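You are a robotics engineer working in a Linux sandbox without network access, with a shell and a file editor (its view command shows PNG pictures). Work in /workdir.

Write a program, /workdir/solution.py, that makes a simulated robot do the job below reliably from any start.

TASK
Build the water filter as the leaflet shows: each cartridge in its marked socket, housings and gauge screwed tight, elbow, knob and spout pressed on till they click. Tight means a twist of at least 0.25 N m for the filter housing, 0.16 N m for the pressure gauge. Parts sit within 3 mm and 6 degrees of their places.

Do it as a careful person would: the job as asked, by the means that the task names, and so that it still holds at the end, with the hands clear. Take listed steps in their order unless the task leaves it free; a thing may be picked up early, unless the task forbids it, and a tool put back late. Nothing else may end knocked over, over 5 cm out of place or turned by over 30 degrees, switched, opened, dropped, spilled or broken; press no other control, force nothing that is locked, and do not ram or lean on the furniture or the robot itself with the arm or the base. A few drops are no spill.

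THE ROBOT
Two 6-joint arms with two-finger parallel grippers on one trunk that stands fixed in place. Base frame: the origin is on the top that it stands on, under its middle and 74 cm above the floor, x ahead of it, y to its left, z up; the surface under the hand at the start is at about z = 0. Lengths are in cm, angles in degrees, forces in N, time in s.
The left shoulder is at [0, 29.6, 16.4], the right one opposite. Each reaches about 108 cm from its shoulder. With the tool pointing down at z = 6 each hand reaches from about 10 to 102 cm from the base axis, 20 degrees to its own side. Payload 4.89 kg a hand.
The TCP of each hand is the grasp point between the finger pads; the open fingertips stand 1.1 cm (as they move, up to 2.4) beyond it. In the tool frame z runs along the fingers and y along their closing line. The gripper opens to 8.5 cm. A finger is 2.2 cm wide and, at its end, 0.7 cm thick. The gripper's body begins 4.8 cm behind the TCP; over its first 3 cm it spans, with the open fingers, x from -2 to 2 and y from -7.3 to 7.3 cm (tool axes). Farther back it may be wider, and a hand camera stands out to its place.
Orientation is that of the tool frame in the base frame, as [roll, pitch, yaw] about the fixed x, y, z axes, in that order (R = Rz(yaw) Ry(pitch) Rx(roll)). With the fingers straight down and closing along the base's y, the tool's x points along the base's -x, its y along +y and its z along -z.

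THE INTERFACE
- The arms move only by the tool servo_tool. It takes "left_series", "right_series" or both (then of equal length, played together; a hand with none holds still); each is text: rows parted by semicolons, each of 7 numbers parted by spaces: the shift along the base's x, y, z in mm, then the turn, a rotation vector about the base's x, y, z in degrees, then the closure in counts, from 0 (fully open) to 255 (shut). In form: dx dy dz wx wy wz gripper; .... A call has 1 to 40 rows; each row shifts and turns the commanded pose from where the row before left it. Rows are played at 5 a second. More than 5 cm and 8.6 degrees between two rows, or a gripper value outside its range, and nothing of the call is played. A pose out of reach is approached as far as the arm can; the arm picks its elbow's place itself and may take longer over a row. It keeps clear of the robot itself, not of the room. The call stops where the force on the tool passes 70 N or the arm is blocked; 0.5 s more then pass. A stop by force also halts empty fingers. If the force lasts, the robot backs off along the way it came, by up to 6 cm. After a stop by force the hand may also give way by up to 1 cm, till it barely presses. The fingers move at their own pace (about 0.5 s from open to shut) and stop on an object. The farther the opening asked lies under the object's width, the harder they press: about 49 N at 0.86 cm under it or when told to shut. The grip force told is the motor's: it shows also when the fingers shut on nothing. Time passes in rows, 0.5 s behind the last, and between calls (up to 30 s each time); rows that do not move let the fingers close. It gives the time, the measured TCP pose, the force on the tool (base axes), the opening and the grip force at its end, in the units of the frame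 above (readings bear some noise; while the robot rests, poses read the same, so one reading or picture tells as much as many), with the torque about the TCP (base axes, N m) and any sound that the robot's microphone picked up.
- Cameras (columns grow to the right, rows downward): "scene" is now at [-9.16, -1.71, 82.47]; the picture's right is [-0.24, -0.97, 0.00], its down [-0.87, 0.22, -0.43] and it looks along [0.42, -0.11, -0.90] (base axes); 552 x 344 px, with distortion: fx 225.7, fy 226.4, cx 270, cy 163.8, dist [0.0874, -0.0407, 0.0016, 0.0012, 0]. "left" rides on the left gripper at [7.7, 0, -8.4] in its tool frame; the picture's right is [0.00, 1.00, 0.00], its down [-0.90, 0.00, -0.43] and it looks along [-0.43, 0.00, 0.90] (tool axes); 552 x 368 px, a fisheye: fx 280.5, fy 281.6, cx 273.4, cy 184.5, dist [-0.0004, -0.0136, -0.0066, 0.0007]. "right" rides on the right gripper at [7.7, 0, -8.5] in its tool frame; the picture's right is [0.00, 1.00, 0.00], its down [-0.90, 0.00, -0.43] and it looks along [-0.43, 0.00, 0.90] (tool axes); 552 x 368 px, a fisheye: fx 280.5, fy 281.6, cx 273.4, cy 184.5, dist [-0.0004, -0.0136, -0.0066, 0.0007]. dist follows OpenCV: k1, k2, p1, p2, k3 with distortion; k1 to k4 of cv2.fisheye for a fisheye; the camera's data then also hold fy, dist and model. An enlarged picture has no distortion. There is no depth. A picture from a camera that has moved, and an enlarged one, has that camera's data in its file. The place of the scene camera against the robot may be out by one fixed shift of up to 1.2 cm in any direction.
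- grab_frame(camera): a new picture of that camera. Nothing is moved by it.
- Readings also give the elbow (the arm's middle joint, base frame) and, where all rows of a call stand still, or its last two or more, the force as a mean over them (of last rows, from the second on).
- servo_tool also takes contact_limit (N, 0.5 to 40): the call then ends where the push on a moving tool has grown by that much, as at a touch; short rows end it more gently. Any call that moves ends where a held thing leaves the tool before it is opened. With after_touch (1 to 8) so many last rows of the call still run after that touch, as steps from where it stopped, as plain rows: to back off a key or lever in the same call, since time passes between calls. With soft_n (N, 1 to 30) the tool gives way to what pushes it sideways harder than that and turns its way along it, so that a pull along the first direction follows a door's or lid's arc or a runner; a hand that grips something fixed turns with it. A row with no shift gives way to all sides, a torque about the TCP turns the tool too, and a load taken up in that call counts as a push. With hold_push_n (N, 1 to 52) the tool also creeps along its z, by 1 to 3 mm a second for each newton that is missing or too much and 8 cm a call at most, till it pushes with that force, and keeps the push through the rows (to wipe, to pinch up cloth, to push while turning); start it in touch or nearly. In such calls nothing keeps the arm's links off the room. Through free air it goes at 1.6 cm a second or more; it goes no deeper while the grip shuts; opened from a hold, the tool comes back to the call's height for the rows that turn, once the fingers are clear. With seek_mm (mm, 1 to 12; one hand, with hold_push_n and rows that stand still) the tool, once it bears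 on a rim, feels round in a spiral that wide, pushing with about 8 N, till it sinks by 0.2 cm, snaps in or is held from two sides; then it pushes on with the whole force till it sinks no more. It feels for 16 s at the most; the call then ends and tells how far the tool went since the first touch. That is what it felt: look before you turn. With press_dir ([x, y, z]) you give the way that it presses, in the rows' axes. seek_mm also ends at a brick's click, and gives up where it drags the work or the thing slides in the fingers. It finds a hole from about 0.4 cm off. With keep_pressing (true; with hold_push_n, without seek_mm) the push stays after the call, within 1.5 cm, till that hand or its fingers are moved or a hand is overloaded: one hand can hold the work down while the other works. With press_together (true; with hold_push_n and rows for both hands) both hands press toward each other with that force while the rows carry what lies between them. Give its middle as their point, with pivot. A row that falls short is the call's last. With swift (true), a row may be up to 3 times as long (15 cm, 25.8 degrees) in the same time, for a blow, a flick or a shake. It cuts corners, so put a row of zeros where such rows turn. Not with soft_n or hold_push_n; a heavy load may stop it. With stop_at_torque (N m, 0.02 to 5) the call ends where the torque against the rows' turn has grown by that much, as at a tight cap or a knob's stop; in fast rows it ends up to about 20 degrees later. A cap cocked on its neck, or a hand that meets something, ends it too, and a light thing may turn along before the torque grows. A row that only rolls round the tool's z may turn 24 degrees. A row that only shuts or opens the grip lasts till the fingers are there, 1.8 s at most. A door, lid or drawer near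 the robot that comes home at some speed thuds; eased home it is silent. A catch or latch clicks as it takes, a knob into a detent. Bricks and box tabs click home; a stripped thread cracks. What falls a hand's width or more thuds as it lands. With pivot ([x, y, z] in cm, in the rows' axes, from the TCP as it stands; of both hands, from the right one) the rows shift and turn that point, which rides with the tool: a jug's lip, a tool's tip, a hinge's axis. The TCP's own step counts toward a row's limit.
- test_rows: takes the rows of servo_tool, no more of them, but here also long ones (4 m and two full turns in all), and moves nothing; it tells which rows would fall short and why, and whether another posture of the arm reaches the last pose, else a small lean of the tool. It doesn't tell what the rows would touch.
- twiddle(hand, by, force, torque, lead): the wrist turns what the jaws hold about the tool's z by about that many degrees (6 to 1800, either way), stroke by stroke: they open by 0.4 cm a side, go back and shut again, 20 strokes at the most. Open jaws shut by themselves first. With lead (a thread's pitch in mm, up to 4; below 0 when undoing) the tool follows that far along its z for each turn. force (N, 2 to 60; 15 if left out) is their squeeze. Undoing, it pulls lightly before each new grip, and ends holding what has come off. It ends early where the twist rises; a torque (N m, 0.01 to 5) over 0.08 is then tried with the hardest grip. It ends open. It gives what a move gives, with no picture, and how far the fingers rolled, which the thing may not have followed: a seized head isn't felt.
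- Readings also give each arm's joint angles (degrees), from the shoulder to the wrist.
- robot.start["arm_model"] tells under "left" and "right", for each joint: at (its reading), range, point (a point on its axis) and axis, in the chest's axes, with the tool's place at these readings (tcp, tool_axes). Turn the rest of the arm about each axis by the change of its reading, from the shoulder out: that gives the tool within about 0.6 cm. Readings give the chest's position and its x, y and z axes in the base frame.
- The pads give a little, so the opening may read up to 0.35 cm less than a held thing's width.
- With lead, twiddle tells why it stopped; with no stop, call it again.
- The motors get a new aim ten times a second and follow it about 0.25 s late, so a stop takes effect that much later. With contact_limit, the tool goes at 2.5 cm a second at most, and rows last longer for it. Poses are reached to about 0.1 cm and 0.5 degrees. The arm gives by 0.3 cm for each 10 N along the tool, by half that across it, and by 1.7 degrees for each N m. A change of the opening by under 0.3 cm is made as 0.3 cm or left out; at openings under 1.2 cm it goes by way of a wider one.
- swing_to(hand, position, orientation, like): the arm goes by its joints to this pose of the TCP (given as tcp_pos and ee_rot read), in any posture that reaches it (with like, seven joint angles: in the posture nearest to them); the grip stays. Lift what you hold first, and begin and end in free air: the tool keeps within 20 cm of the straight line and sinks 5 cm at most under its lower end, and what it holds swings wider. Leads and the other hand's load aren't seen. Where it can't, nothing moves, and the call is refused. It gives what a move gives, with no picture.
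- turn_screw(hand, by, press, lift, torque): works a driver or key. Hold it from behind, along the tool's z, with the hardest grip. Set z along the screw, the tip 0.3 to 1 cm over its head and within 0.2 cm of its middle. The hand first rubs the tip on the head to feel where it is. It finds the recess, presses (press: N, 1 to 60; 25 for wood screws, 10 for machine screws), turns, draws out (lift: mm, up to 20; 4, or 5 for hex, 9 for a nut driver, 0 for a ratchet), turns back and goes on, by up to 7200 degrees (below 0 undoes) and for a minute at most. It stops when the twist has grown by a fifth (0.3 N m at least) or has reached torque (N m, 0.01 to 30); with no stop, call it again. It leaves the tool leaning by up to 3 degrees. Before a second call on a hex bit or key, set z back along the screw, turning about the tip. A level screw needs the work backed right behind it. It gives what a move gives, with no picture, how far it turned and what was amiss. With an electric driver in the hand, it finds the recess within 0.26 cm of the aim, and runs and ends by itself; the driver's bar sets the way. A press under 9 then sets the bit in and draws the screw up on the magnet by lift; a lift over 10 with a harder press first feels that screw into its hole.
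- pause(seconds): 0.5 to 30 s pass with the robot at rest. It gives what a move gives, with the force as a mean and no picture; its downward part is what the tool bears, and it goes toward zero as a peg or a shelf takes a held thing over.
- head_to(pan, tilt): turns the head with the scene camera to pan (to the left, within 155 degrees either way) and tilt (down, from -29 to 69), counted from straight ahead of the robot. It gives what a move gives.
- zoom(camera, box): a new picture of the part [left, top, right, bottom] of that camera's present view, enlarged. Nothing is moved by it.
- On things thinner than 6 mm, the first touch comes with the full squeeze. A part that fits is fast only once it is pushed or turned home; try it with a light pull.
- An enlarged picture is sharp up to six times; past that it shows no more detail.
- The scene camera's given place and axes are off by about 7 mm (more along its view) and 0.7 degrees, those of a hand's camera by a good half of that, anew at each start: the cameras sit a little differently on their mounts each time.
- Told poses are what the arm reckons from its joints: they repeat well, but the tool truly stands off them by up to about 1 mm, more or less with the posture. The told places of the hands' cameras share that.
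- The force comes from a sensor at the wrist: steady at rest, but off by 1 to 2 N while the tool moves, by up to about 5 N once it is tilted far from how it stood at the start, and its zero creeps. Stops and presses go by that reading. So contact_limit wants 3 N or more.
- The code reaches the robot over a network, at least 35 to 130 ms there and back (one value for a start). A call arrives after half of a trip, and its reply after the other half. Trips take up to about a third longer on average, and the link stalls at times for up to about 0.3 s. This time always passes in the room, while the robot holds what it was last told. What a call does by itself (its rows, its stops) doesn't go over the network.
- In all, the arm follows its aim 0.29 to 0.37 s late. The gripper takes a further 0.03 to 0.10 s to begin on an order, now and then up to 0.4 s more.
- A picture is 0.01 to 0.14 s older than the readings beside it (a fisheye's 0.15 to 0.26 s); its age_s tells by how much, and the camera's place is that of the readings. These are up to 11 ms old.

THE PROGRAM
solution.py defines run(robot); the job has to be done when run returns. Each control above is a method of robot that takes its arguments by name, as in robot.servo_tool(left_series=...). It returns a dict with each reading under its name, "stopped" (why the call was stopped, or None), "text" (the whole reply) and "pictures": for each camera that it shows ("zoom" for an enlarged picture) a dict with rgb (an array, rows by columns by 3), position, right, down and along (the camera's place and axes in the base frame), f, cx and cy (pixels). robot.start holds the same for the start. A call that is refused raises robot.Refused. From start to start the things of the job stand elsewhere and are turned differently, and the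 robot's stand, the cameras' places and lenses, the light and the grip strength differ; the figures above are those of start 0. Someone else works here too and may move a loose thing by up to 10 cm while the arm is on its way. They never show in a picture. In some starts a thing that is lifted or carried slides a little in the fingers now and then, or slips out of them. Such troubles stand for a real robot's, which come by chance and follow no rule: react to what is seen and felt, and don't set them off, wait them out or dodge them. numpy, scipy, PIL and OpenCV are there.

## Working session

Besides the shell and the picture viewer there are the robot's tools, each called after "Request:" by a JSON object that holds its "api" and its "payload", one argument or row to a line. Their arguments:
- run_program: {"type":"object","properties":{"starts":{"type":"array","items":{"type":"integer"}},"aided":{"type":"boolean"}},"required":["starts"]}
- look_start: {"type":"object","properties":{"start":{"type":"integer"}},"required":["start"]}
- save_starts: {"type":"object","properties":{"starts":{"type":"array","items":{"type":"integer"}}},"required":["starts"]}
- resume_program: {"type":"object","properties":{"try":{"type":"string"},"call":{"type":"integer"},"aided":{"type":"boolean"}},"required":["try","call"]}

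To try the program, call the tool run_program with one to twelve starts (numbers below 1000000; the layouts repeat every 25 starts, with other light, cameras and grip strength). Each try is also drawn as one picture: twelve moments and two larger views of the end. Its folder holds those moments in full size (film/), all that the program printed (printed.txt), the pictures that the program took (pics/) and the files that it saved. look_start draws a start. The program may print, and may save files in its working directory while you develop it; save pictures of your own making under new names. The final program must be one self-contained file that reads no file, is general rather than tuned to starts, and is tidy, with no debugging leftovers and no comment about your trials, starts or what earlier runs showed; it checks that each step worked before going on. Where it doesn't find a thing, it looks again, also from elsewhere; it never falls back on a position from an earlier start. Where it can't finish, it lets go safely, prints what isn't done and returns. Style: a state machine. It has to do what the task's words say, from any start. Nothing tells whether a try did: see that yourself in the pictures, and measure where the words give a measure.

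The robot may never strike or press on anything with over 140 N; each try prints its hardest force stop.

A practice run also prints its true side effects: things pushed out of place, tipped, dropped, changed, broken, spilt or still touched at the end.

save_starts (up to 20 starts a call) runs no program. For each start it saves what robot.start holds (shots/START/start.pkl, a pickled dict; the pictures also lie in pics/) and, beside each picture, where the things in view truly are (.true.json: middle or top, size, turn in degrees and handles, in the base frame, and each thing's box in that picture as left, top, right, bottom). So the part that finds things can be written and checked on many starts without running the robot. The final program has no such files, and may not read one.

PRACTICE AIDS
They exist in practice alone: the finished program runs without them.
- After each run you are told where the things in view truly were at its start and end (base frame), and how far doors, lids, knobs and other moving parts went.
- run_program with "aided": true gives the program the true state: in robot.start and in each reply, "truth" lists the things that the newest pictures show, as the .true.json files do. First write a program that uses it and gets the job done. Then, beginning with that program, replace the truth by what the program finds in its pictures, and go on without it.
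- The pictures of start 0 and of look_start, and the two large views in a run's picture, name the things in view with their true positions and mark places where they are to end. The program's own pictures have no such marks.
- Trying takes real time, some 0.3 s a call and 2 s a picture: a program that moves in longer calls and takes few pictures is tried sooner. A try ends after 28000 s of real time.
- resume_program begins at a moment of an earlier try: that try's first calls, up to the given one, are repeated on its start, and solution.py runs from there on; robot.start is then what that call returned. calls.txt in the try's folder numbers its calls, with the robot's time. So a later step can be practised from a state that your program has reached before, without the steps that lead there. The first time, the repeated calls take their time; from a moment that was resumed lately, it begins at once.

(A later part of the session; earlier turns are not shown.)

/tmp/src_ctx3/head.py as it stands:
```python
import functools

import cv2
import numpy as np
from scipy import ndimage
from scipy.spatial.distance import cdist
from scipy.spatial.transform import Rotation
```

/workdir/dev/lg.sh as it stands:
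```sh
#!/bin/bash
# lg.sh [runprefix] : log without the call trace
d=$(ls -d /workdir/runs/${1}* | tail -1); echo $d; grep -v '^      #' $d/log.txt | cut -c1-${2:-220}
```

```bash
cd /workdir && dev/lg.sh 023; grep '^      #' runs/023*/log.txt | tail -12 | cut -c1-260; du -sh runs/023*; df -h . | tail -1
```

```text
/workdir/runs/023_start13
CHECK_SHOULDERS #0 t0 cpu1 gasket
    find housing ['0.12 [21.8 22.4  4.6]', '0.09 [29.9 30.9  3. ]', '0.09 [30.2 33.9  2.6]', '0.07 [32.6 33.7  3. ]'] 0s
    find mineral ['0.18 [22.9 21.1  5.4]', '0.14 [25.2 23.8  4.1]', '0.12 [32.8 33.6  5.1]'] 0s
    find carbon ['0.40 [22.7 21.2  4.5]', '0.18 [25.4 23.7  5.1]', '0.15 [25.9 30.5  5.6]'] 0s
    find sediment ['0.17 [29.6 30.6  4.3]', '0.16 [22.7 21.2  4.6]', '0.16 [24.9 24.   4.5]'] 0s
    find housing ['0.12 [-7.1 53.3  2.6]', '0.10 [-12.6  41.3   6.5]', '0.09 [-12.7  44.8   2.7]', '0.07 [-7.4 49.2  3. ]'] 1s
    find mineral ['0.17 [-8.5 24.3  5.1]', '0.16 [-11.4  41.2   4.8]', '0.15 [-11.4  43.9   5. ]'] 0s
    find carbon ['0.20 [15.9 33.6  5.8]', '0.16 [12.3 25.1  4.8]', '0.15 [18.4 32.3  4.9]'] 0s
    find sediment ['0.23 [-11.6  37.    5.1]', '0.22 [-8.3 50.   5.1]', '0.22 [-11.8  50.5   4.6]'] 0s
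    find housing ['0.13 [ 31.3 -39.5   2.9]', '0.13 [ 31.8 -30.8   2.8]', '0.12 [ 32.  -35.9   3.6]', '0.12 [ 31.8 -37.2   3.9]'] 0s
    find mineral ['0.19 [ 32.3 -36.    5.5]', '0.17 [ 33.2 -35.3   5.2]', '0.16 [ 32.3 -34.4   4.4]'] 0s
    find carbon ['0.26 [ 32.7 -35.2   4.5]', '0.15 [ 32.  -36.2   4.6]', '0.10 [ 32.6 -37.5   4.8]'] 0s
    find sediment ['0.24 [ 32.2 -34.4   4.1]', '0.24 [ 33.1 -33.8   4.4]', '0.22 [ 33.4 -35.2   4.8]'] 0s
    find housing ['0.10 [-10.8 -20.4   2.7]', '0.09 [ -5.2 -63.7   2.7]', '0.09 [-11.  -63.8   2.8]', '0.08 [ -5.2 -26.4   3. ]'] 0s
    find mineral ['0.16 [ -9.9 -22.9   4.9]', '0.15 [ -9.9 -24.    4.8]', '0.14 [ -6.7 -37.9   4.7]'] 0s
    find carbon ['0.13 [ -6.5 -62.1   5.3]', '0.12 [ -6.4 -29.5   4.9]', '0.12 [ -6.7 -39.6   5.6]'] 0s
    find sediment ['0.27 [ -6.5 -62.3   5.1]', '0.22 [-10.  -59.4   6.2]', '0.22 [ -9.7 -41.7   4.9]'] 0s
SURVEY #10 t11 cpu5 gasket
    find base ['0.64 [35.6 -4.   2.6]', '0.39 [35.6 -0.8  2.6]', '0.39 [35.6  3.9  2.7]'] 8s
    find leaflet ['0.38 [ 67.5 -14.4  13.2]', '0.33 [ 66.7 -15.   13.2]', '0.31 [ 66.2 -18.8  13.2]'] 4s
    calibrate #70 left 0.79 error [ 0.15 -0.22 -0.1 ] [-0.2 -0.6 -0.4] base [35.82 -4.13  2.65]
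    calibrate #82 right 0.77 error [-0.21 -0.07  0.07] [-0.7 -0.2  0.4] base [35.87 -4.12  2.64]
    find leaflet ['0.32 [ 66.8 -15.   13.2]', '0.29 [ 76.  -31.   13.2]', '0.27 [ 66.9 -17.4  13.2]'] 3s
    find board ['0.68 [ 25.1 -36.7   1.2]', '0.65 [ 25.1 -36.7   1.2]', '0.51 [ 25.1 -32.    1.2]'] 6s
    find rest ['0.60 [32.3 25.2  0.7]', '0.60 [32.4 25.   0.8]', '0.53 [ 25.3 -39.2   1.7]'] 7s
    find gasket ['0.55 [31.  16.7  2. ]', '0.55 [32.4 25.   2. ]', '0.53 [33.7 33.4  2.1]', '0.18 [ 23.9 -26.1   1.1]', '0.14 [28.6 21.4  1.4]'] 2s
    find housing ['0.70 [  9.4 -29.1   3.2]', '0.70 [ 40.4 -43.    2.9]', '0.64 [ 41.  -28.    2.9]', '0.58 [ 10.3 -29.2   2.8]', '0.56 [ 41.1 -42.3   2.8]'] 10s
    find mineral ['0.61 [ 47.3 -13.4   5.2]', '0.47 [47.1  8.7  5. ]', '0.32 [ 30.1 -14.7   8.7]'] 2s
    find carbon ['0.69 [22.9 21.   5.5]', '0.33 [ 36.3 -12.6   7.7]', '0.24 [ 30.3 -15.5   8. ]'] 2s
    find sediment ['0.66 [47.1  8.7  5. ]', '0.35 [22.2 -4.9  4.4]', '0.35 [36.1 -6.   9.1]'] 2s
    find gauge ['0.67 [21.9 -4.6  1.5]', '0.39 [ 31.1 -34.6   0.5]', '0.32 [ 30.7 -15.6   3.7]'] 2s
    find knob ['0.65 [ 43.5 -55.2   1.3]', '0.22 [ 36.9 -24.9   3.2]', '0.18 [ 38.5 -47.3   2.3]'] 2s
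    find elbow ['0.45 [ 31.4 -34.3   1.1]', '0.35 [ 30.2 -15.6   3.5]', '0.35 [ 36.  -12.4   3. ]'] 12s
    find spout ['0.50 [ 24.4 -24.3   1.5]', '0.44 [39.9  2.4  4.3]', '0.42 [39.7 -5.9  4. ]'] 10s
    find strainer ['0.50 [ 19.7 -12.2   1.6]', '0.41 [34.7  7.1  3.9]', '0.40 [ 29.6 -14.7   3.5]'] 2s
NEXT_STEP #82 t229 cpu96 gasket
LOCATE #82 t229 cpu96 gasket
    follow #85 gasket 0.66 views 1 at [30.96 16.83  1.75] moved [-0.01  0.17 -0.28] [-1.1 -0.  -0.1] err [-0.04  0.13 -0.05]
PICK #85 t273 cpu98 gasket
    pick #85 right top lean 0 on True
    follow #90 gasket 0.66 views 1 at [30.97 16.61  1.76] moved [ 0.02 -0.22  0.01] [ 0.2 -0.2  3.6] err [-0.03 -0.09 -0.04]
    follow #90 gasket 0.66 views 2 at [30.94 16.69  1.74] moved [-0.03  0.08 -0.03] [-0.2  0.2 -2.2] err [-0.06 -0.01 -0.06]
PASS_OVER #96 t305 cpu100 gasket
  !! Setback("the hands can't meet to pass on the gasket") [('pass_over', 1784), ('meeting', 1463)]
RECOVER #96 t305 cpu100 gasket
      #83 r n38 [-1.1, -88.74, 37.91] [-179.8, -0.1, 65.2] F [-0.7, 0.5, 0.8] T [-0.05, -0.1, -0.01] g 8.53 0.0 
      #84 l n23 [36.0, 19.15, 15.82] [-159.3, 15.3, 95.4] F [0.2, -1.4, 1.3] T [0.25, 0.03, -0.08] g 8.53 0.0 
      #86 r n1 [-1.04, -88.72, 37.91] [-179.7, -0.1, 65.3] F [-0.6, 0.5, 0.9] T [-0.05, -0.08, -0.01] g 1.57 0.1 
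      #87 l n23 [34.08, 79.97, 37.9] [179.8, -0.1, -109.9] F [0.3, -0.8, -0.4] T [0.13, 0.08, -0.04] g 8.53 0.1 
      #88 r n40 [32.61, 14.79, 14.97] [180.0, -0.4, -141.3] F [-0.3, -0.1, 1.2] T [0.04, -0.03, -0.01] g 1.57 0.0 
      #89 r n13 contac=5.0 [32.62, 14.77, 9.05] [180.0, 0.2, -141.3] F [-0.7, -0.1, 0.4] T [0.03, -0.08, 0.01] g 1.57 0.2 
      #91 r n4 [32.65, 14.68, 7.41] [-179.9, 0.0, -139.6] F [-0.7, 0.2, 1.1] T [-0.01, -0.09, -0.01] g 1.57 0.1 
      #92 r n7 contac=4 [32.65, 14.69, 4.97] [179.9, -0.4, -139.6] F [0.0, 0.9, 0.6] T [-0.12, 0.0, -0.01] g 1.57 0.0 
      #93 r n14 contac=3.5 [32.61, 14.71, 3.87] [180.0, 0.0, -140.1] F [-0.3, 0.3, 1.1] T [-0.04, -0.04, -0.01] g 1.57 0.0 ["stopped in row 14 (right hand): the force on the tool changed by as much as was asked; the commanded pose now lies on the row's line, a
      #94 r n1 [32.61, 14.7, 3.87] [180.0, 0.0, -140.1] F [-0.5, 0.2, 0.8] T [-0.02, -0.06, -0.01] g 0.68 17.1 
      #95 r n5 [32.61, 14.71, 5.91] [180.0, 0.0, -140.1] F [-0.5, -1.0, -0.2] T [0.16, -0.08, -0.01] g 0.68 17.3 
      #96 r n6 [32.59, 14.69, 14.88] [180.0, 0.0, -140.1] F [-0.4, -0.4, 0.1] T [0.04, -0.06, -0.02] g 0.68 16.8 
37M	runs/023_start13
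/dev/vda        252G  2.3G   79G   3% /
```

```bash
cd /workdir && ls -la . src dev && wc -l src/*
```

```text
.:
total 152
drwxr-xr-x  9 agent agent   4096 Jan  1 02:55 .
drwxr-xr-x 22 root  root    4096 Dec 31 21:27 ..
drwxr-xr-x  2 agent agent   4096 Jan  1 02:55 __pycache__
drwxr-xr-x  2 agent agent   4096 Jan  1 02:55 dev
drwxr-xr-x  2 agent agent   4096 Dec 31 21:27 pics
drwxr-xr-x 33 agent agent   4096 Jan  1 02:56 runs
drwxr-xr-x 27 agent agent   4096 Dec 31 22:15 shots
-rw-r--r--  1 agent agent 109935 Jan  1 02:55 solution.py
drwxr-xr-x  2 agent agent   4096 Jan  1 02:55 src
drwxr-xr-x  3 agent agent   4096 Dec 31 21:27 start0
-rw-r--r--  1 agent agent    595 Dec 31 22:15 tab.py

dev:
total 144
drwxr-xr-x 2 agent agent 4096 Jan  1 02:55 .
drwxr-xr-x 9 agent agent 4096 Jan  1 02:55 ..
-rwxr-xr-x 1 agent agent  106 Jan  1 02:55 build.sh
-rw-r--r-- 1 agent agent 1054 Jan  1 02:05 diag.py
-rw-r--r-- 1 agent agent  574 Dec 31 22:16 e1.py
-rw-r--r-- 1 agent agent  591 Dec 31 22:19 e2.py
-rw-r--r-- 1 agent agent 1495 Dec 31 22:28 e3.py
-rw-r--r-- 1 agent agent 1125 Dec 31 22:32 e4.py
-rw-r--r-- 1 agent agent 2154 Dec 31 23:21 e5.py
-rw-r--r-- 1 agent agent 1076 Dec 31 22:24 grid.py
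-rw-r--r-- 1 agent agent 1776 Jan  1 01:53 guided.py
-rwxr-xr-x 1 agent agent  148 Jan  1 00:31 last.sh
-rwxr-xr-x 1 agent agent  162 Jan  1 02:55 lg.sh
-rw-r--r-- 1 agent agent 3931 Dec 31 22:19 lib0.py
-rw-r--r-- 1 agent agent 5129 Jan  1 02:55 load.py
-rw-r--r-- 1 agent agent 1099 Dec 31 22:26 mbase.py
-rw-r--r-- 1 agent agent 2612 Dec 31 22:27 mbase2.py
-rw-r--r-- 1 agent agent 4087 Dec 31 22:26 meas.py
-rwxr-xr-x 1 agent agent  263 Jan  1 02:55 mk.sh
-rw-r--r-- 1 agent agent  801 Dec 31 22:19 mont.py
-rw-r--r-- 1 agent agent  956 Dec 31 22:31 mparts.py
-rw-r--r-- 1 agent agent 4252 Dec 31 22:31 mparts2.py
-rw-r--r-- 1 agent agent 1738 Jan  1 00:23 reach.py
-rw-r--r-- 1 agent agent  953 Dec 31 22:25 rect.py
-rw-r--r-- 1 agent agent  766 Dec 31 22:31 shapes0.py
-rw-r--r-- 1 agent agent  130 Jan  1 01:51 sv.py
-rw-r--r-- 1 agent agent  795 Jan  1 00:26 t1.py
-rw-r--r-- 1 agent agent 6575 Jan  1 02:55 w.py
-rw-r--r-- 1 agent agent 3892 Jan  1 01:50 x0.py
-rw-r--r-- 1 agent agent 4263 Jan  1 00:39 x1.py
-rw-r--r-- 1 agent agent 1866 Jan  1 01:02 x2.py
-rw-r--r-- 1 agent agent 1961 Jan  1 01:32 x3.py

src:
total 136
drwxr-xr-x 2 agent agent  4096 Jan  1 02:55 .
drwxr-xr-x 9 agent agent  4096 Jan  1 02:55 ..
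-rw-r--r-- 1 agent agent  2677 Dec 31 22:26 a_geometry.py
-rw-r--r-- 1 agent agent 11718 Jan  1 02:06 b_shapes.py
-rw-r--r-- 1 agent agent  5132 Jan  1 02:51 b_z_parts.py
-rw-r--r-- 1 agent agent  8227 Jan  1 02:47 c_arms.py
-rw-r--r-- 1 agent agent 16254 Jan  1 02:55 d_motion.py
-rw-r--r-- 1 agent agent  9135 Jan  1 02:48 e_views.py
-rw-r--r-- 1 agent agent 12360 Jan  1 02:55 f_match.py
-rw-r--r-- 1 agent agent 12049 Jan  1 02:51 g_grips.py
-rw-r--r-- 1 agent agent  9073 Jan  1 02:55 h_eyes.py
-rw-r--r-- 1 agent agent   177 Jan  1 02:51 head.py
-rw-r--r-- 1 agent agent 16558 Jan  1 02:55 i_job.py
   101 src/a_geometry.py
   202 src/b_shapes.py
   101 src/b_z_parts.py
   156 src/c_arms.py
   324 src/d_motion.py
   174 src/e_views.py
   214 src/f_match.py
   209 src/g_grips.py
   173 src/h_eyes.py
     8 src/head.py
   355 src/i_job.py
  2017 total
```

```bash
cd /workdir && cat src/head.py src/a_geometry.py src/c_arms.py
```

```text
import functools
import itertools

import cv2
import numpy as np
from scipy import ndimage
from scipy.spatial.distance import cdist
from scipy.spatial.transform import Rotation
# ----------------------------------------------------------------------------
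# Poses: 4 x 4 matrices, lengths in cm, angles in degrees
# ----------------------------------------------------------------------------
EX, EY, EZ = np.eye(3)
FLIP = np.diag([-1.0, 1.0, -1.0])  # the tool with its fingers straight down


def norm(v):
    return float(np.linalg.norm(v))


def unit(v):
    v = np.asarray(v, float)
    return v / (np.linalg.norm(v, axis=-1, keepdims=True) + 1e-12)


def rot(vector):
    """Rotation matrix of a rotation vector."""
    return cv2.Rodrigues(np.radians(np.asarray(vector, float)))[0]


def rotvec(R):
    return Rotation.from_matrix(R).as_rotvec(degrees=True)


def angle_between(a, b):
    return float(np.degrees(np.arccos(np.clip(unit(a) @ unit(b), -1, 1))))


def rot_between(a, b):
    """The shortest rotation that takes direction a to direction b."""
    axis = np.cross(a, b)
    return rot(unit(axis if norm(axis) > 1e-9 else across(a)) * angle_between(a, b))


def across(a):
    """Some unit vector at right angles to a."""
    return unit(np.cross(a, EZ if abs(unit(a)[2]) < 0.9 else EX))


def heading(degrees):
    return np.array([np.cos(np.radians(degrees)), np.sin(np.radians(degrees)), 0.0])


def yaw_of(v):
    return float(np.degrees(np.arctan2(v[1], v[0])))


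def wrap(degrees):
    return (degrees + 180.0) % 360.0 - 180.0


def pose(position=(0, 0, 0), R=None):
    T = np.eye(4)
    T[:3, 3] = position
    if R is not None:
        T[:3, :3] = R
    return T


def frame(position, z, y):
    """The pose whose z axis is z and whose y axis is as near to y as can be."""
    z = unit(z)
    x = unit(np.cross(y, z))
    return pose(position, np.column_stack([x, np.cross(z, x), z]))


def inv(T):
    return pose(-T[:3, :3].T @ T[:3, 3], T[:3, :3].T)


def apply(T, points):
    return np.asarray(points, float) @ T[:3, :3].T + T[:3, 3]


def shifted(T, shift):
    return pose(T[:3, 3] + shift, T[:3, :3])


def turned(T, vector, about=None):
    """T turned by a rotation vector about a point (its own origin if none is given)."""
    about = T[:3, 3] if about is None else np.asarray(about, float)
    R = rot(vector)
    return pose(about + R @ (T[:3, 3] - about), R @ T[:3, :3])


def twist(six):
    return pose(six[:3], rot(six[3:]))


def difference(A, B):
    """Shift and rotation vector that lead from A to B."""
    return B[:3, 3] - A[:3, 3], rotvec(B[:3, :3] @ A[:3, :3].T)


def between(A, B, count):
    """Poses on the straight way from A (left out) to B."""
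    shift, turn = difference(A, B)
    return [pose(A[:3, 3] + shift * k / count, rot(turn * k / count) @ A[:3, :3]) for k in range(1, count + 1)]


# ----------------------------------------------------------------------------
# The arms: kinematics, bodies and free paths
# ----------------------------------------------------------------------------
HANDS = ("left", "right")
OTHER = {"left": "right", "right": "left"}
JOINT_MARGIN = 2.5


class Arm:
    """One arm. Joints are arrays [..., 6]; the left arm is the mirror image of the right."""

    SHOULDER, UPPER, FORE, ELBOW_IN, WRIST_OUT, WRIST, TOOL = 13.8, 42.5, 39.2, 13.1, 12.7, 10.0, 24.2

    def __init__(self, hand, start):
        model = start["arm_model"][hand]
        chest = pose(start["chest position"], np.array(start["chest axes"]).T)
        self.mirror = np.array([1.0, 1.0 if hand == "right" else -1.0, 1.0])
        self.root = apply(chest, model["point"][0]) * self.mirror
        self.low, self.high = np.delete(np.array(model["range"], float), 2, axis=0).T

    def chain(self, q):
        """Points and directions along the arm, and the tool's pose."""
        a = np.radians(np.asarray(q, float))[..., None]
        out = np.cos(a[..., 0, :]) * EX + np.sin(a[..., 0, :]) * EY
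        side = np.cross(EZ, out)
        fore_angle = a[..., 1, :] + a[..., 2, :]
        pitch = fore_angle - a[..., 3, :]
        upper = np.sin(a[..., 1, :]) * out + np.cos(a[..., 1, :]) * EZ
        fore = np.sin(fore_angle) * out + np.cos(fore_angle) * EZ
        link = np.cos(pitch) * out - np.sin(pitch) * EZ
        z = np.sin(a[..., 4, :]) * np.cross(side, link) + np.cos(a[..., 4, :]) * side
        x = -np.cos(a[..., 5, :]) * link - np.sin(a[..., 5, :]) * np.cross(z, link)
        shoulder = self.root + self.SHOULDER * side
        elbow = shoulder + self.UPPER * upper
        wrist1 = elbow - self.ELBOW_IN * side + self.FORE * fore
        wrist2 = wrist1 + self.WRIST_OUT * side
        wrist3 = wrist2 + self.WRIST * link
        m = self.mirror
        T = np.zeros(z.shape[:-1] + (4, 4))
        T[..., :3, 0], T[..., :3, 2] = x * m, z * m
        T[..., :3, 1], T[..., :3, 3], T[..., 3, 3] = np.cross(z * m, x * m), (wrist3 + self.TOOL * z) * m, 1
        return T, [v * m for v in (shoulder, elbow, wrist1, wrist2, wrist3, side, upper, fore, link, z)]

    def tool(self, q):
        return self.chain(q)[0]

    def solve(self, T):
        """Joints for tool poses [..., 4, 4] with the elbow up, NaN where there are none."""
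        T = np.asarray(T)
        x, z = T[..., :3, 0] * self.mirror, T[..., :3, 2] * self.mirror
        wrist3 = T[..., :3, 3] * self.mirror - self.TOOL * z - self.root
        offset = self.SHOULDER - self.ELBOW_IN + self.WRIST_OUT
        with np.errstate(invalid="ignore"):
            q1 = np.arctan2(wrist3[..., 1], wrist3[..., 0]) - np.arcsin(offset / np.hypot(wrist3[..., 0], wrist3[..., 1]))
            out = np.cos(q1)[..., None] * EX + np.sin(q1)[..., None] * EY
            side = np.cross(EZ, out)
            q5 = np.arccos(np.clip((z * side).sum(-1), -1, 1))
            link = unit(np.cross(z, side))
            pitch = np.arctan2(-link[..., 2], (link * out).sum(-1))
            wrist2 = wrist3 - self.WRIST * link
            ahead, up = (wrist2 * out).sum(-1), wrist2[..., 2]
            q3 = np.arccos((ahead ** 2 + up ** 2 - self.UPPER ** 2 - self.FORE ** 2) / (2 * self.UPPER * self.FORE))
            q2 = np.arctan2(ahead, up) - np.arctan2(self.FORE * np.sin(q3), self.UPPER + self.FORE * np.cos(q3))
            q6 = np.arctan2(-(x * np.cross(z, link)).sum(-1), -(x * link).sum(-1))
            q = np.degrees(np.stack([q1, q2, q3, q2 + q3 - pitch, q5, q6], -1))
            middle = (self.low + self.high) / 2
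            q = middle + wrap(q - middle)
            return np.where(self.allows(q)[..., None], q, np.nan)

    def allows(self, q):
        inside = ((q > self.low + JOINT_MARGIN) & (q < self.high - JOINT_MARGIN)).all(-1)
        a = np.radians(q)
        ahead = (self.UPPER * np.sin(a[..., 1]) + self.FORE * np.sin(a[..., 1] + a[..., 2])
                 + self.WRIST * np.cos(a[..., 1] + a[..., 2] - a[..., 3]))
        return inside & (q[..., 4] > 15) & (q[..., 4] < 165) & (q[..., 2] > 15) & (ahead > 12)

    def shoulder_gaps(self, swings, thing):
        """How far the shoulder's housing, which sweeps low round the arm's foot, stays off a thing."""
        if norm((thing.centre * self.mirror - self.root)[:2]) > 23 + thing.shape.reach:
            return 9.0
        x, y, z = (apply(thing.T, thing.shape.skin) * self.mirror - self.root).T
        cos, sin = np.cos(np.radians(swings))[:, None], np.sin(np.radians(swings))[:, None]
        ahead, side = x * cos + y * sin, y * cos - x * sin
        return np.maximum(np.hypot(ahead, z) - 7.5, np.abs(side - 10.3) - 10.3).min(1)

    def links(self, q):
        """The arm as capsules from the foot out: both ends [..., n, 3] and the radii."""
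        T, (shoulder, elbow, w1, w2, w3, side, upper, fore, link, z) = self.chain(q)
        root = self.root * self.mirror + 0 * shoulder
        inner = elbow - self.ELBOW_IN * side

        def held(*point):
            return T[..., :3, :3] @ np.array(point, float) + T[..., :3, 3]

        capsules = [
            (root - 16 * EZ, root - 10 * EZ, 7.0),
            (root - 10 * EZ, root + 2 * EZ, 6.0),
            (shoulder - 10 * side, shoulder + 2 * side, 6.0),
            (shoulder, shoulder + 40 * upper, 5.0),
            (inner + 2 * side, inner + 14 * side, 5.5),
            (inner + fore, inner + 39 * fore, 3.8),
            (w1 - 2 * side, w1 + 12 * side, 4.0),
            (w2 - link, w2 + 11 * link, 4.0),
            (w3 - 2 * z, w3 + 6 * z, 4.0),
            (held(0, 0, -18), held(0, 0, -12), 4.0),
            (held(-3.8, 0, -10.3), held(8.0, 0, -10.1), 2.5),
            (held(0, -5.4, -8), held(0, 5.4, -8), 2.1),
            (held(0, -5.6, -4.5), held(0, 5.6, -4.5), 2.0),
            (held(0, -4.4, -0.3), held(0, 4.4, -0.3), 1.8),
        ]
        a, b, radius = zip(*capsules)
        return np.stack(a, -2), np.stack(b, -2), np.array(radius)


def segment_gaps(a0, a1, b0, b1):
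    """Least distances between segments; the arguments broadcast."""
    u, v, w = a1 - a0, b1 - b0, a0 - b0
    uu, vv, uv, uw, vw = (u * u).sum(-1), (v * v).sum(-1), (u * v).sum(-1), (u * w).sum(-1), (v * w).sum(-1)
    s = np.clip((uv * vw - vv * uw) / (uu * vv - uv * uv + 1e-6), 0, 1)
    t = np.clip((uv * s + vw) / vv, 0, 1)
    s = np.clip((uv * t - uw) / uu, 0, 1)
    return np.linalg.norm(w + u * s[..., None] - v * t[..., None], axis=-1)


def fingertip(gap):
    """How far the fingertips stand beyond the TCP."""
    return min(2.42, np.sqrt(32.66 - (gap / 2 - 0.5) ** 2) - 3.22)


@functools.lru_cache(maxsize=None)
def hand_balls(gap):
    """The gripper at an opening as balls (x, y, z, radius) in the tool frame."""
    tip, half = fingertip(gap), gap / 2
    knuckle = np.array([half + 2.55, tip - 5.1])
    driver = np.array([np.interp(gap, [0, 3.5, 8.5], [5.6, 6.2, 6.3]), np.interp(gap, [0, 3.5, 8.5], [-6.4, -7.3, -8.9])])
    pad = [(0, 0), (0.7, 0)] + [(y, z) for z in (0.6, 1.2, 2.0, 2.8, 3.7) for y in (0, 1.35)]
    finger = [(x, half + y, tip - z, 0) for x in (-1.1, -0.4, 0.4, 1.1) for y, z in pad]
    for a, b, width in (([half + 0.9, tip - 3.9], knuckle, 0.75), (knuckle, driver, 0.75),
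                        ([half + 0.8, tip - 4.1], [1.3, -7.9], 1.35)):
        finger += [(x, y, z, 0.7) for y, z in np.linspace(a, b, 5) for x in (-width, 0, width)]
    finger = np.array(finger)
    body = [(x, y, -6.1, 1.3) for x in (-0.7, 0.7) for y in (-1.5, 0, 1.5)]
    body += [(0, y, z, 2.4) for y in (-2.5, 0, 2.5) for z in (-8.0, -10)]
    body += [(0, 0, z, 4.0) for z in (-12.5, -14.5, -16.5)]
    body += [(x, 0, z, 2.0) for x in (-4.2, 4.8, 7.3, 8.7) for z in (-9.6, -11)]
    return np.vstack([finger, finger * [1, -1, 1, 1], body])


@functools.lru_cache(maxsize=None)
def hand_shape(gap):
    """The gripper at an opening as boxes that hide what is behind them."""
    tip, shape = fingertip(gap), Shape().box([0, 0, -8.5], [2.1, 6.6, 3.4], "black")
    for side in (1, -1):
        shape.box([0, side * (gap / 2 + 0.68), tip - 1.85], [1.12, 0.7, 1.9], "black")
        shape.box([0, side * (gap / 2 + 2.0), tip - 5.6], [1.6, 1.9, 2.0], "black")
    return shape.finish()
```

```bash
cd /workdir && cat src/d_motion.py
```

```text
# ----------------------------------------------------------------------------
# Moving: the controls in terms of poses, and paths that keep clear of everything
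# ----------------------------------------------------------------------------
OPEN = 8.5
TRAVEL_FLOOR = 9.5  # nothing of a travelling hand or its load comes within TRAVEL_ROOM of this height
TRAVEL_ROOM = 2.0
PARKS = np.array([[swing, -5.0, 90.0, 85.0, 90.0, 0.0] for swing in (-70, -115, -162)])
POLE = (np.array([[0, 0, 1], [-10, 0, 11], [0.9, 0, 11], [-9, 0, 83]], float),
        np.array([[0, 0, 7], [6, 0, 11], [-12.2, 0, 76.4], [-9, 0, 84]], float), np.array([5.5, 3.2, 2.2, 9.0]))
SELF_PAIRS = np.array([(i, j) for j, first in enumerate((5, 5, 5, 6, 9, 9, 10)) for i in range(first, 14)]).T
ARMS_APART = np.full((14, 14), 3.0)
ARMS_APART[9:, 9:], ARMS_APART[10:, 10:] = 0.0, -99.0  # the grippers are kept apart by their finer model
SWINGS = np.arange(-170.0, 171.0)
JOINT_WEIGHTS = np.array([1, 1, 0.8, 0.5, 0.4, 0.25])


class Setback(Exception):
    """A step didn't come out as it should."""


class NoWay(Setback):
    """An arm can't get somewhere; nothing has gone wrong yet."""


def moved(poses, shifts):
    """Each of the poses with its shift; the arguments broadcast."""
    poses = poses + np.zeros(np.shape(shifts)[:-1] + (4, 4))
    poses[..., :3, 3] += shifts
    return poses


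class Rig:
    """The robot with its latest readings, what it holds and what stands round it."""

    def __init__(self, robot):
        self.robot = robot
        self.readings = dict(robot.start)
        self.arms = {hand: Arm(hand, robot.start) for hand in HANDS}
        self.closure = {hand: 0 for hand in HANDS}
        self.load = {hand: None for hand in HANDS}  # the thing held and its pose in the tool frame
        self.things = []
        self.floor = TRAVEL_FLOOR
        self.clicks = 0
        self.random = np.random.default_rng(1)

    # --- readings ---
    def note(self, reply):
        self.readings.update(reply)
        self.clicks += any(line.startswith("heard") and ("snap" in line or "click" in line) for line in reply["text"].splitlines())
        return reply

    def tool(self, hand):
        turn = Rotation.from_euler("xyz", self.readings[hand + "_ee_rot"], degrees=True)
        return pose(self.readings[hand + "_tcp_pos"], turn.as_matrix())

    def joints(self, hand):
        return np.delete(np.array(self.readings[hand + "_joint angles"], float), 2)

    def gap(self, hand):
        return self.readings[hand + "_finger_gap"]

    def force(self, hand):
        return np.array(self.readings[hand + "_force"], float)

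    def torque(self, hand):
        return np.array(self.readings[hand + "_ft_torque"], float)

    # --- plain moves ---
    def hold(self, hand, thing):
        """Takes note that the thing, as it is now, is in the hand."""
        self.load[hand] = thing, inv(self.tool(hand)) @ thing.T

    def play(self, hand, poses, **options):
        """Runs through the poses; an opening among them is taken up on the way. Gives the last reply."""
        for first in range(0, len(poses), 40):
            rows, last = [], self.tool(hand)
            for T in poses[first:first + 40]:
                if np.ndim(T) == 0:
                    self.closure[hand], T = int(np.clip(round(255 * (1 - T / OPEN)), 0, 255)), last
                shift, turn = difference(last, T)
                rows.append(" ".join(f"{value:.3f}" for value in (*shift * 10, *turn)) + f" {self.closure[hand]}")
                last = T
            reply = self.note(self.robot.servo_tool(**{hand + "_series": ";".join(rows)}, **options))
            if self.load[hand]:
                thing, in_hand = self.load[hand]
                thing.T = self.tool(hand) @ in_hand
                if "left the tool" in (reply["stopped"] or ""):
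                    self.load[hand] = None
                    raise Setback(f"the {thing.kind} slipped out of the {hand} hand")
            if reply["stopped"] or "out of reach" in reply["text"]:
                break
        return reply

    def line(self, hand, goal, step=2.0, **options):
        """Moves straight to a pose, by so many cm a row."""
        shift, turn = difference(self.tool(hand), goal)
        count = int(max(norm(shift) / step, norm(turn) / 8)) + 1
        return self.play(hand, between(self.tool(hand), goal, count), **options)

    def stand(self, hand, count=1, **options):
        return self.play(hand, [self.tool(hand)] * count, **options)

    def jaws(self, hand, gap):
        return self.play(hand, [gap])

    def short_of(self, hand, goal):
        return norm(difference(self.tool(hand), goal)[0])

    def settle(self, hand, goal):
        """Works off what is left of the way to a pose in free air."""
        for _ in range(3):
            shift, turn = difference(self.tool(hand), goal)
            if norm(shift) < 0.04 and norm(turn) < 0.3:
                return
            self.line(hand, goal)
        if self.short_of(hand, goal) > 0.3:
            raise Setback(f"the {hand} hand can't get to where it is to be")

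    def feel(self, hand, goal, step=0.5, limit=5.0):
        """Moves straight to a pose, but stops at a touch. Tells whether there was one."""
        return bool(self.line(hand, goal, step, contact_limit=limit)["stopped"])

    def ease(self, hand, unloaded):
        """Takes the strain out of the arm, so that it doesn't spring when it lets go."""
        for _ in range(3):
            T, strain = self.tool(hand), self.force(hand) - unloaded
            if norm(strain) < 2.5:
                break
            give = 0.015 * (strain + T[:3, 2] * (strain @ T[:3, 2]))
            self.play(hand, [turned(shifted(T, give), self.torque(hand) * 1.2)])

    # --- room to move ---
    def balls(self, gap, load):
        balls = hand_balls(round(gap, 1))
        if load:
            skin = apply(load[1], load[0].shape.skin)
            balls = np.vstack([balls, np.column_stack([skin, np.full(len(skin), 0.1)])])
        return balls

    def standing(self, skip=()):
        """The things that are in no hand."""
        held = [load[0] for load in self.load.values() if load]
        return [thing for thing in self.things if thing not in skip and thing not in held]

    def room_for(self, points, radii, skip=(), floor=0.0):
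        """The least gap between sets of balls [m, n, 3] and the things or the table."""
        gaps = points[..., 2] - floor - radii
        radii = np.broadcast_to(radii, gaps.shape)
        for thing in self.standing(skip):
            near = np.linalg.norm(points - thing.centre, axis=-1) - radii < thing.shape.reach + 3
            if near.any():
                gaps[near] = np.minimum(gaps[near], thing.distance(points[near]) - radii[near])
        return gaps.min(-1)

    def swing(self, hand):
        """The range of the first joint over which the shoulder's housing meets none of the things."""
        arm, now = self.arms[hand], self.joints(hand)[0]
        gaps = np.full(len(SWINGS), 9.0)
        for thing in self.standing():
            gaps = np.minimum(gaps, arm.shoulder_gaps(SWINGS, thing))
        blocked = SWINGS[gaps < min(0.5, np.interp(now, SWINGS, gaps) - 0.1)]
        return max([-180, *blocked[blocked < now]]), min([180, *blocked[blocked > now]])

    def parks(self, hand):
        """Joints at which the arm is out of the way, from near to far."""
        parks = PARKS.copy()
        parks[:, 0] = np.maximum(parks[:, 0], self.swing(hand)[0] + 1)
        return parks

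    def aside(self, hand):
        """The joints of the other arm once it has made all the way it can."""
        return self.joints(OTHER[hand]) if self.load[OTHER[hand]] else self.parks(OTHER[hand])[-1]

    def arm_is_clear(self, hand, Q, other):
        """Whether the arm's links keep off the robot, the table and the things at joints Q [m, 6]."""
        arm, (low, high) = self.arms[hand], self.swing(hand)
        a, b, r = arm.links(Q)
        i, j = SELF_PAIRS
        clear = arm.allows(Q) & (Q[:, 0] > low) & (Q[:, 0] < high)
        clear &= (segment_gaps(a[:, i], b[:, i], a[:, j], b[:, j]) - r[i] - r[j] > 3.7).all(1)
        clear &= (segment_gaps(a[:, 3:, None], b[:, 3:, None], POLE[0], POLE[1]) - r[3:, None] - POLE[2] > 2).all((1, 2))
        c, d, _ = self.arms[OTHER[hand]].links(other)
        clear &= (segment_gaps(a[:, :, None], b[:, :, None], c[:, None], d[:, None]) - r[:, None] - r > ARMS_APART).all((1, 2))
        shares = np.linspace(0, 1, 7)[:, None, None, None]
        points = (a[:, 3:9] + shares * (b - a)[:, 3:9]).transpose(1, 0, 2, 3).reshape(len(Q), -1, 3)
        radii = np.tile(r[3:9], 7)
        clear &= self.room_for(points[:, 1:], radii[1:]) > 2
        ahead = b[..., 0] + np.maximum(b[..., 2] - 52, 0)  # a wall stands ahead, with a shelf high up
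        return clear & (np.abs(b[..., 1]).max(1) < 105) & (ahead.max(1) < 72) & (b[..., 0].min(1) > -60)

    def room(self, hand, Q, gap=None, load="held", skip=(), floor=0.0, other=None):
        """How far the hand with its load stays off everything at joints Q [m, 6]; -inf where the arm can't be.

        The other arm counts as it stands, or at the joints given."""
        Q = np.atleast_2d(Q)
        other = np.broadcast_to(self.joints(OTHER[hand]) if other is None else other, Q.shape)
        load = self.load[hand] if isinstance(load, str) else load
        room = np.full(len(Q), -np.inf)
        good = np.flatnonzero(np.isfinite(Q + other).all(1))
        if len(good):
            good = good[self.arm_is_clear(hand, Q[good], other[good])]
        if len(good):
            mine = self.balls(self.gap(hand) if gap is None else gap, load)
            T = self.arms[hand].tool(Q[good])
            points = mine[:, :3] @ T[:, :3, :3].transpose(0, 2, 1) + T[:, None, :3, 3]
            room[good] = self.room_for(points, mine[:, 3], (*skip, load and load[0]), floor)
            their_load = self.load[OTHER[hand]]
            theirs = self.balls(self.gap(OTHER[hand]), their_load if their_load and their_load[0] not in skip else None)
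            for k, spots, their_tool in zip(good, points, self.arms[OTHER[hand]].tool(other[good])):
                if norm(spots.mean(0) - their_tool[:3, 3]) < 32:
                    gaps = cdist(spots, apply(their_tool, theirs[:, :3])) - mine[:, 3:] - theirs[:, 3]
                    room[k] = min(room[k], gaps.min())
        return room

    # --- free paths ---
    def joint_path(self, hand, goal):
        """Corners of a clear path in joint space from the present joints, or None."""
        start = self.joints(hand)
        ends = np.array([start, goal])
        at_ends = self.room(hand, ends)
        needed, floor = min(TRAVEL_ROOM, at_ends.clip(0.4).min() - 0.2), self.floor
        while floor > 0 and (self.room(hand, ends, floor=floor) < np.minimum(needed, at_ends)).any():
            floor -= 1.0

        def free(a, b):
            """The share of the way from a to b that is clear."""
            shares = np.linspace(0, 1, int(np.abs((b - a) * JOINT_WEIGHTS).max() / 1.5) + 2)[1:]
            Q = a + shares[:, None] * (b - a)
            bad = (self.room(hand, Q, floor=max(floor, 0)) < needed) & (np.abs(Q - start).max(1) > 2.5)
            return 1.0 if not bad.any() else max(0.0, shares[bad.argmax()] - 2 * shares[0])

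        def branch(tree, k):
            return [] if k is None else branch(tree, tree[k][1]) + [tree[k][0]]

        def grow(tree, toward, most):
            k = int(np.argmin([norm((q - toward) * JOINT_WEIGHTS) for q, _ in tree]))
            q = tree[k][0]
            toward = q + (toward - q) * min(1.0, most / (np.abs(toward - q).max() + 1e-9))
            share = free(q, toward)
            if share > 0.1:
                tree.append((q + share * (toward - q), k))
            return share

        if free(start, goal) == 1:
            return [start, goal]
        trees = [(start, None)], [(goal, None)]
        for attempt in range(200):
            mine, theirs = trees[::1 if attempt % 2 else -1]
            share = self.random.random()
            aim = start + share * (goal - start) + self.random.normal(size=6) * (12 + attempt / 5) - [0, 12, 15, 27, 0, 0]
            if grow(mine, aim, 40) > 0.1 and grow(theirs, mine[-1][0], 999) == 1:
                path = branch(trees[0], len(trees[0]) - 1) + branch(trees[1], len(trees[1]) - 1)[::-1][1:]
                short = [path[0]]
                while len(path) > 1:
                    path = path[next(k for k in range(len(path) - 1, 0, -1) if k == 1 or free(path[0], path[k]) == 1):]
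                    short.append(path[0])
                return short
        return None

    def path_poses(self, hand, corners):
        """Rows along a joint path, gentle at each corner."""
        poses = []
        for a, b in zip(corners, corners[1:]):
            T = self.arms[hand].tool(np.linspace(a, b, 61))
            steps = [max(norm(shift) / 4.2, norm(turn) / 7.5) for shift, turn in map(difference, T, T[1:])]
            length = np.concatenate([[0], np.cumsum(np.maximum(steps, np.abs(b - a).max() / 600))])
            count = int(length[-1]) + 1
            marks = np.append(np.linspace(0, length[-1], 2 * count + 1)[1::2], length[-1])
            poses += list(self.arms[hand].tool(a + np.interp(marks, length, np.linspace(0, 1, 61))[:, None] * (b - a)))
        return poses

    def make_way(self, hand, Q, farther=0):
        """Parks the other arm as far out as it takes for this one to stand at all the joints Q."""
        if not self.load[OTHER[hand]]:
            parks = self.parks(OTHER[hand])
            wanted = np.minimum(self.room(hand, Q, other=parks[-1]), TRAVEL_ROOM) - 0.01
            if farther or (self.room(hand, Q) < wanted).any():
                good = [park for park in parks[farther:] if (self.room(hand, Q, other=park) >= wanted).all()]
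                self.travel(OTHER[hand], good[0], polite=True)

    def travel(self, hand, goal, polite=False):
        """Takes the hand to a pose, or the arm to six joint angles, by a clear path."""
        target = goal if goal.ndim == 2 else self.arms[hand].tool(goal)
        joints = self.arms[hand].solve(target)
        if not self.room(hand, joints, other=self.aside(hand))[0] > 0:
            raise NoWay(f"the {hand} hand has no room where it is to go")
        for attempt in range(3):
            if np.abs(joints - self.joints(hand)).max() < 0.3:
                return
            if not polite:
                self.make_way(hand, joints, attempt)
            corners = self.joint_path(hand, joints) if self.room(hand, joints)[0] > 0 else None
            if corners:
                reply = self.play(hand, self.path_poses(hand, corners)[:-1] + [target])
                if reply["stopped"]:
                    raise Setback(f"the {hand} hand was stopped on its way: {reply['stopped']}")
                if self.short_of(hand, target) < 0.5:
                    return
        raise NoWay(f"the {hand} arm finds no way")

    def lane(self, hand, T, away, other):
        """Poses on a straight line out from T, up to where the hand is free to travel."""
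        poses = moved(T, np.arange(0, 24, 1.0)[:, None] * away)
        Q = self.arms[hand].solve(poses)
        room = self.room(hand, Q, floor=self.floor, other=other)
        possible = np.isfinite(room) & (np.abs(Q[:, 5] - Q[0, 5]) < 90)
        count = int(np.cumprod(possible[1:]).sum()) + 1
        free = np.flatnonzero(room[:count] > TRAVEL_ROOM + 0.3)
        return poses[:free[0] + 1 if len(free) else count]

    def approach(self, hand, T, away):
        """Travels to the outer end of the lane that leads to a pose, with the other arm clear of all of it."""
        poses = self.lane(hand, T, away, self.aside(hand))
        self.make_way(hand, self.arms[hand].solve(poses))
        self.travel(hand, poses[-1])

    def withdraw(self, hand, away, least=0.0):
        """Leaves by a straight line, till the hand is free to travel."""
        start = shifted(self.tool(hand), least * away)
        goal = self.lane(hand, start, away, self.aside(hand))[-1]
        self.make_way(hand, self.arms[hand].solve(np.array(between(self.tool(hand), goal, 4))))
        self.line(hand, goal, 1.5)
```

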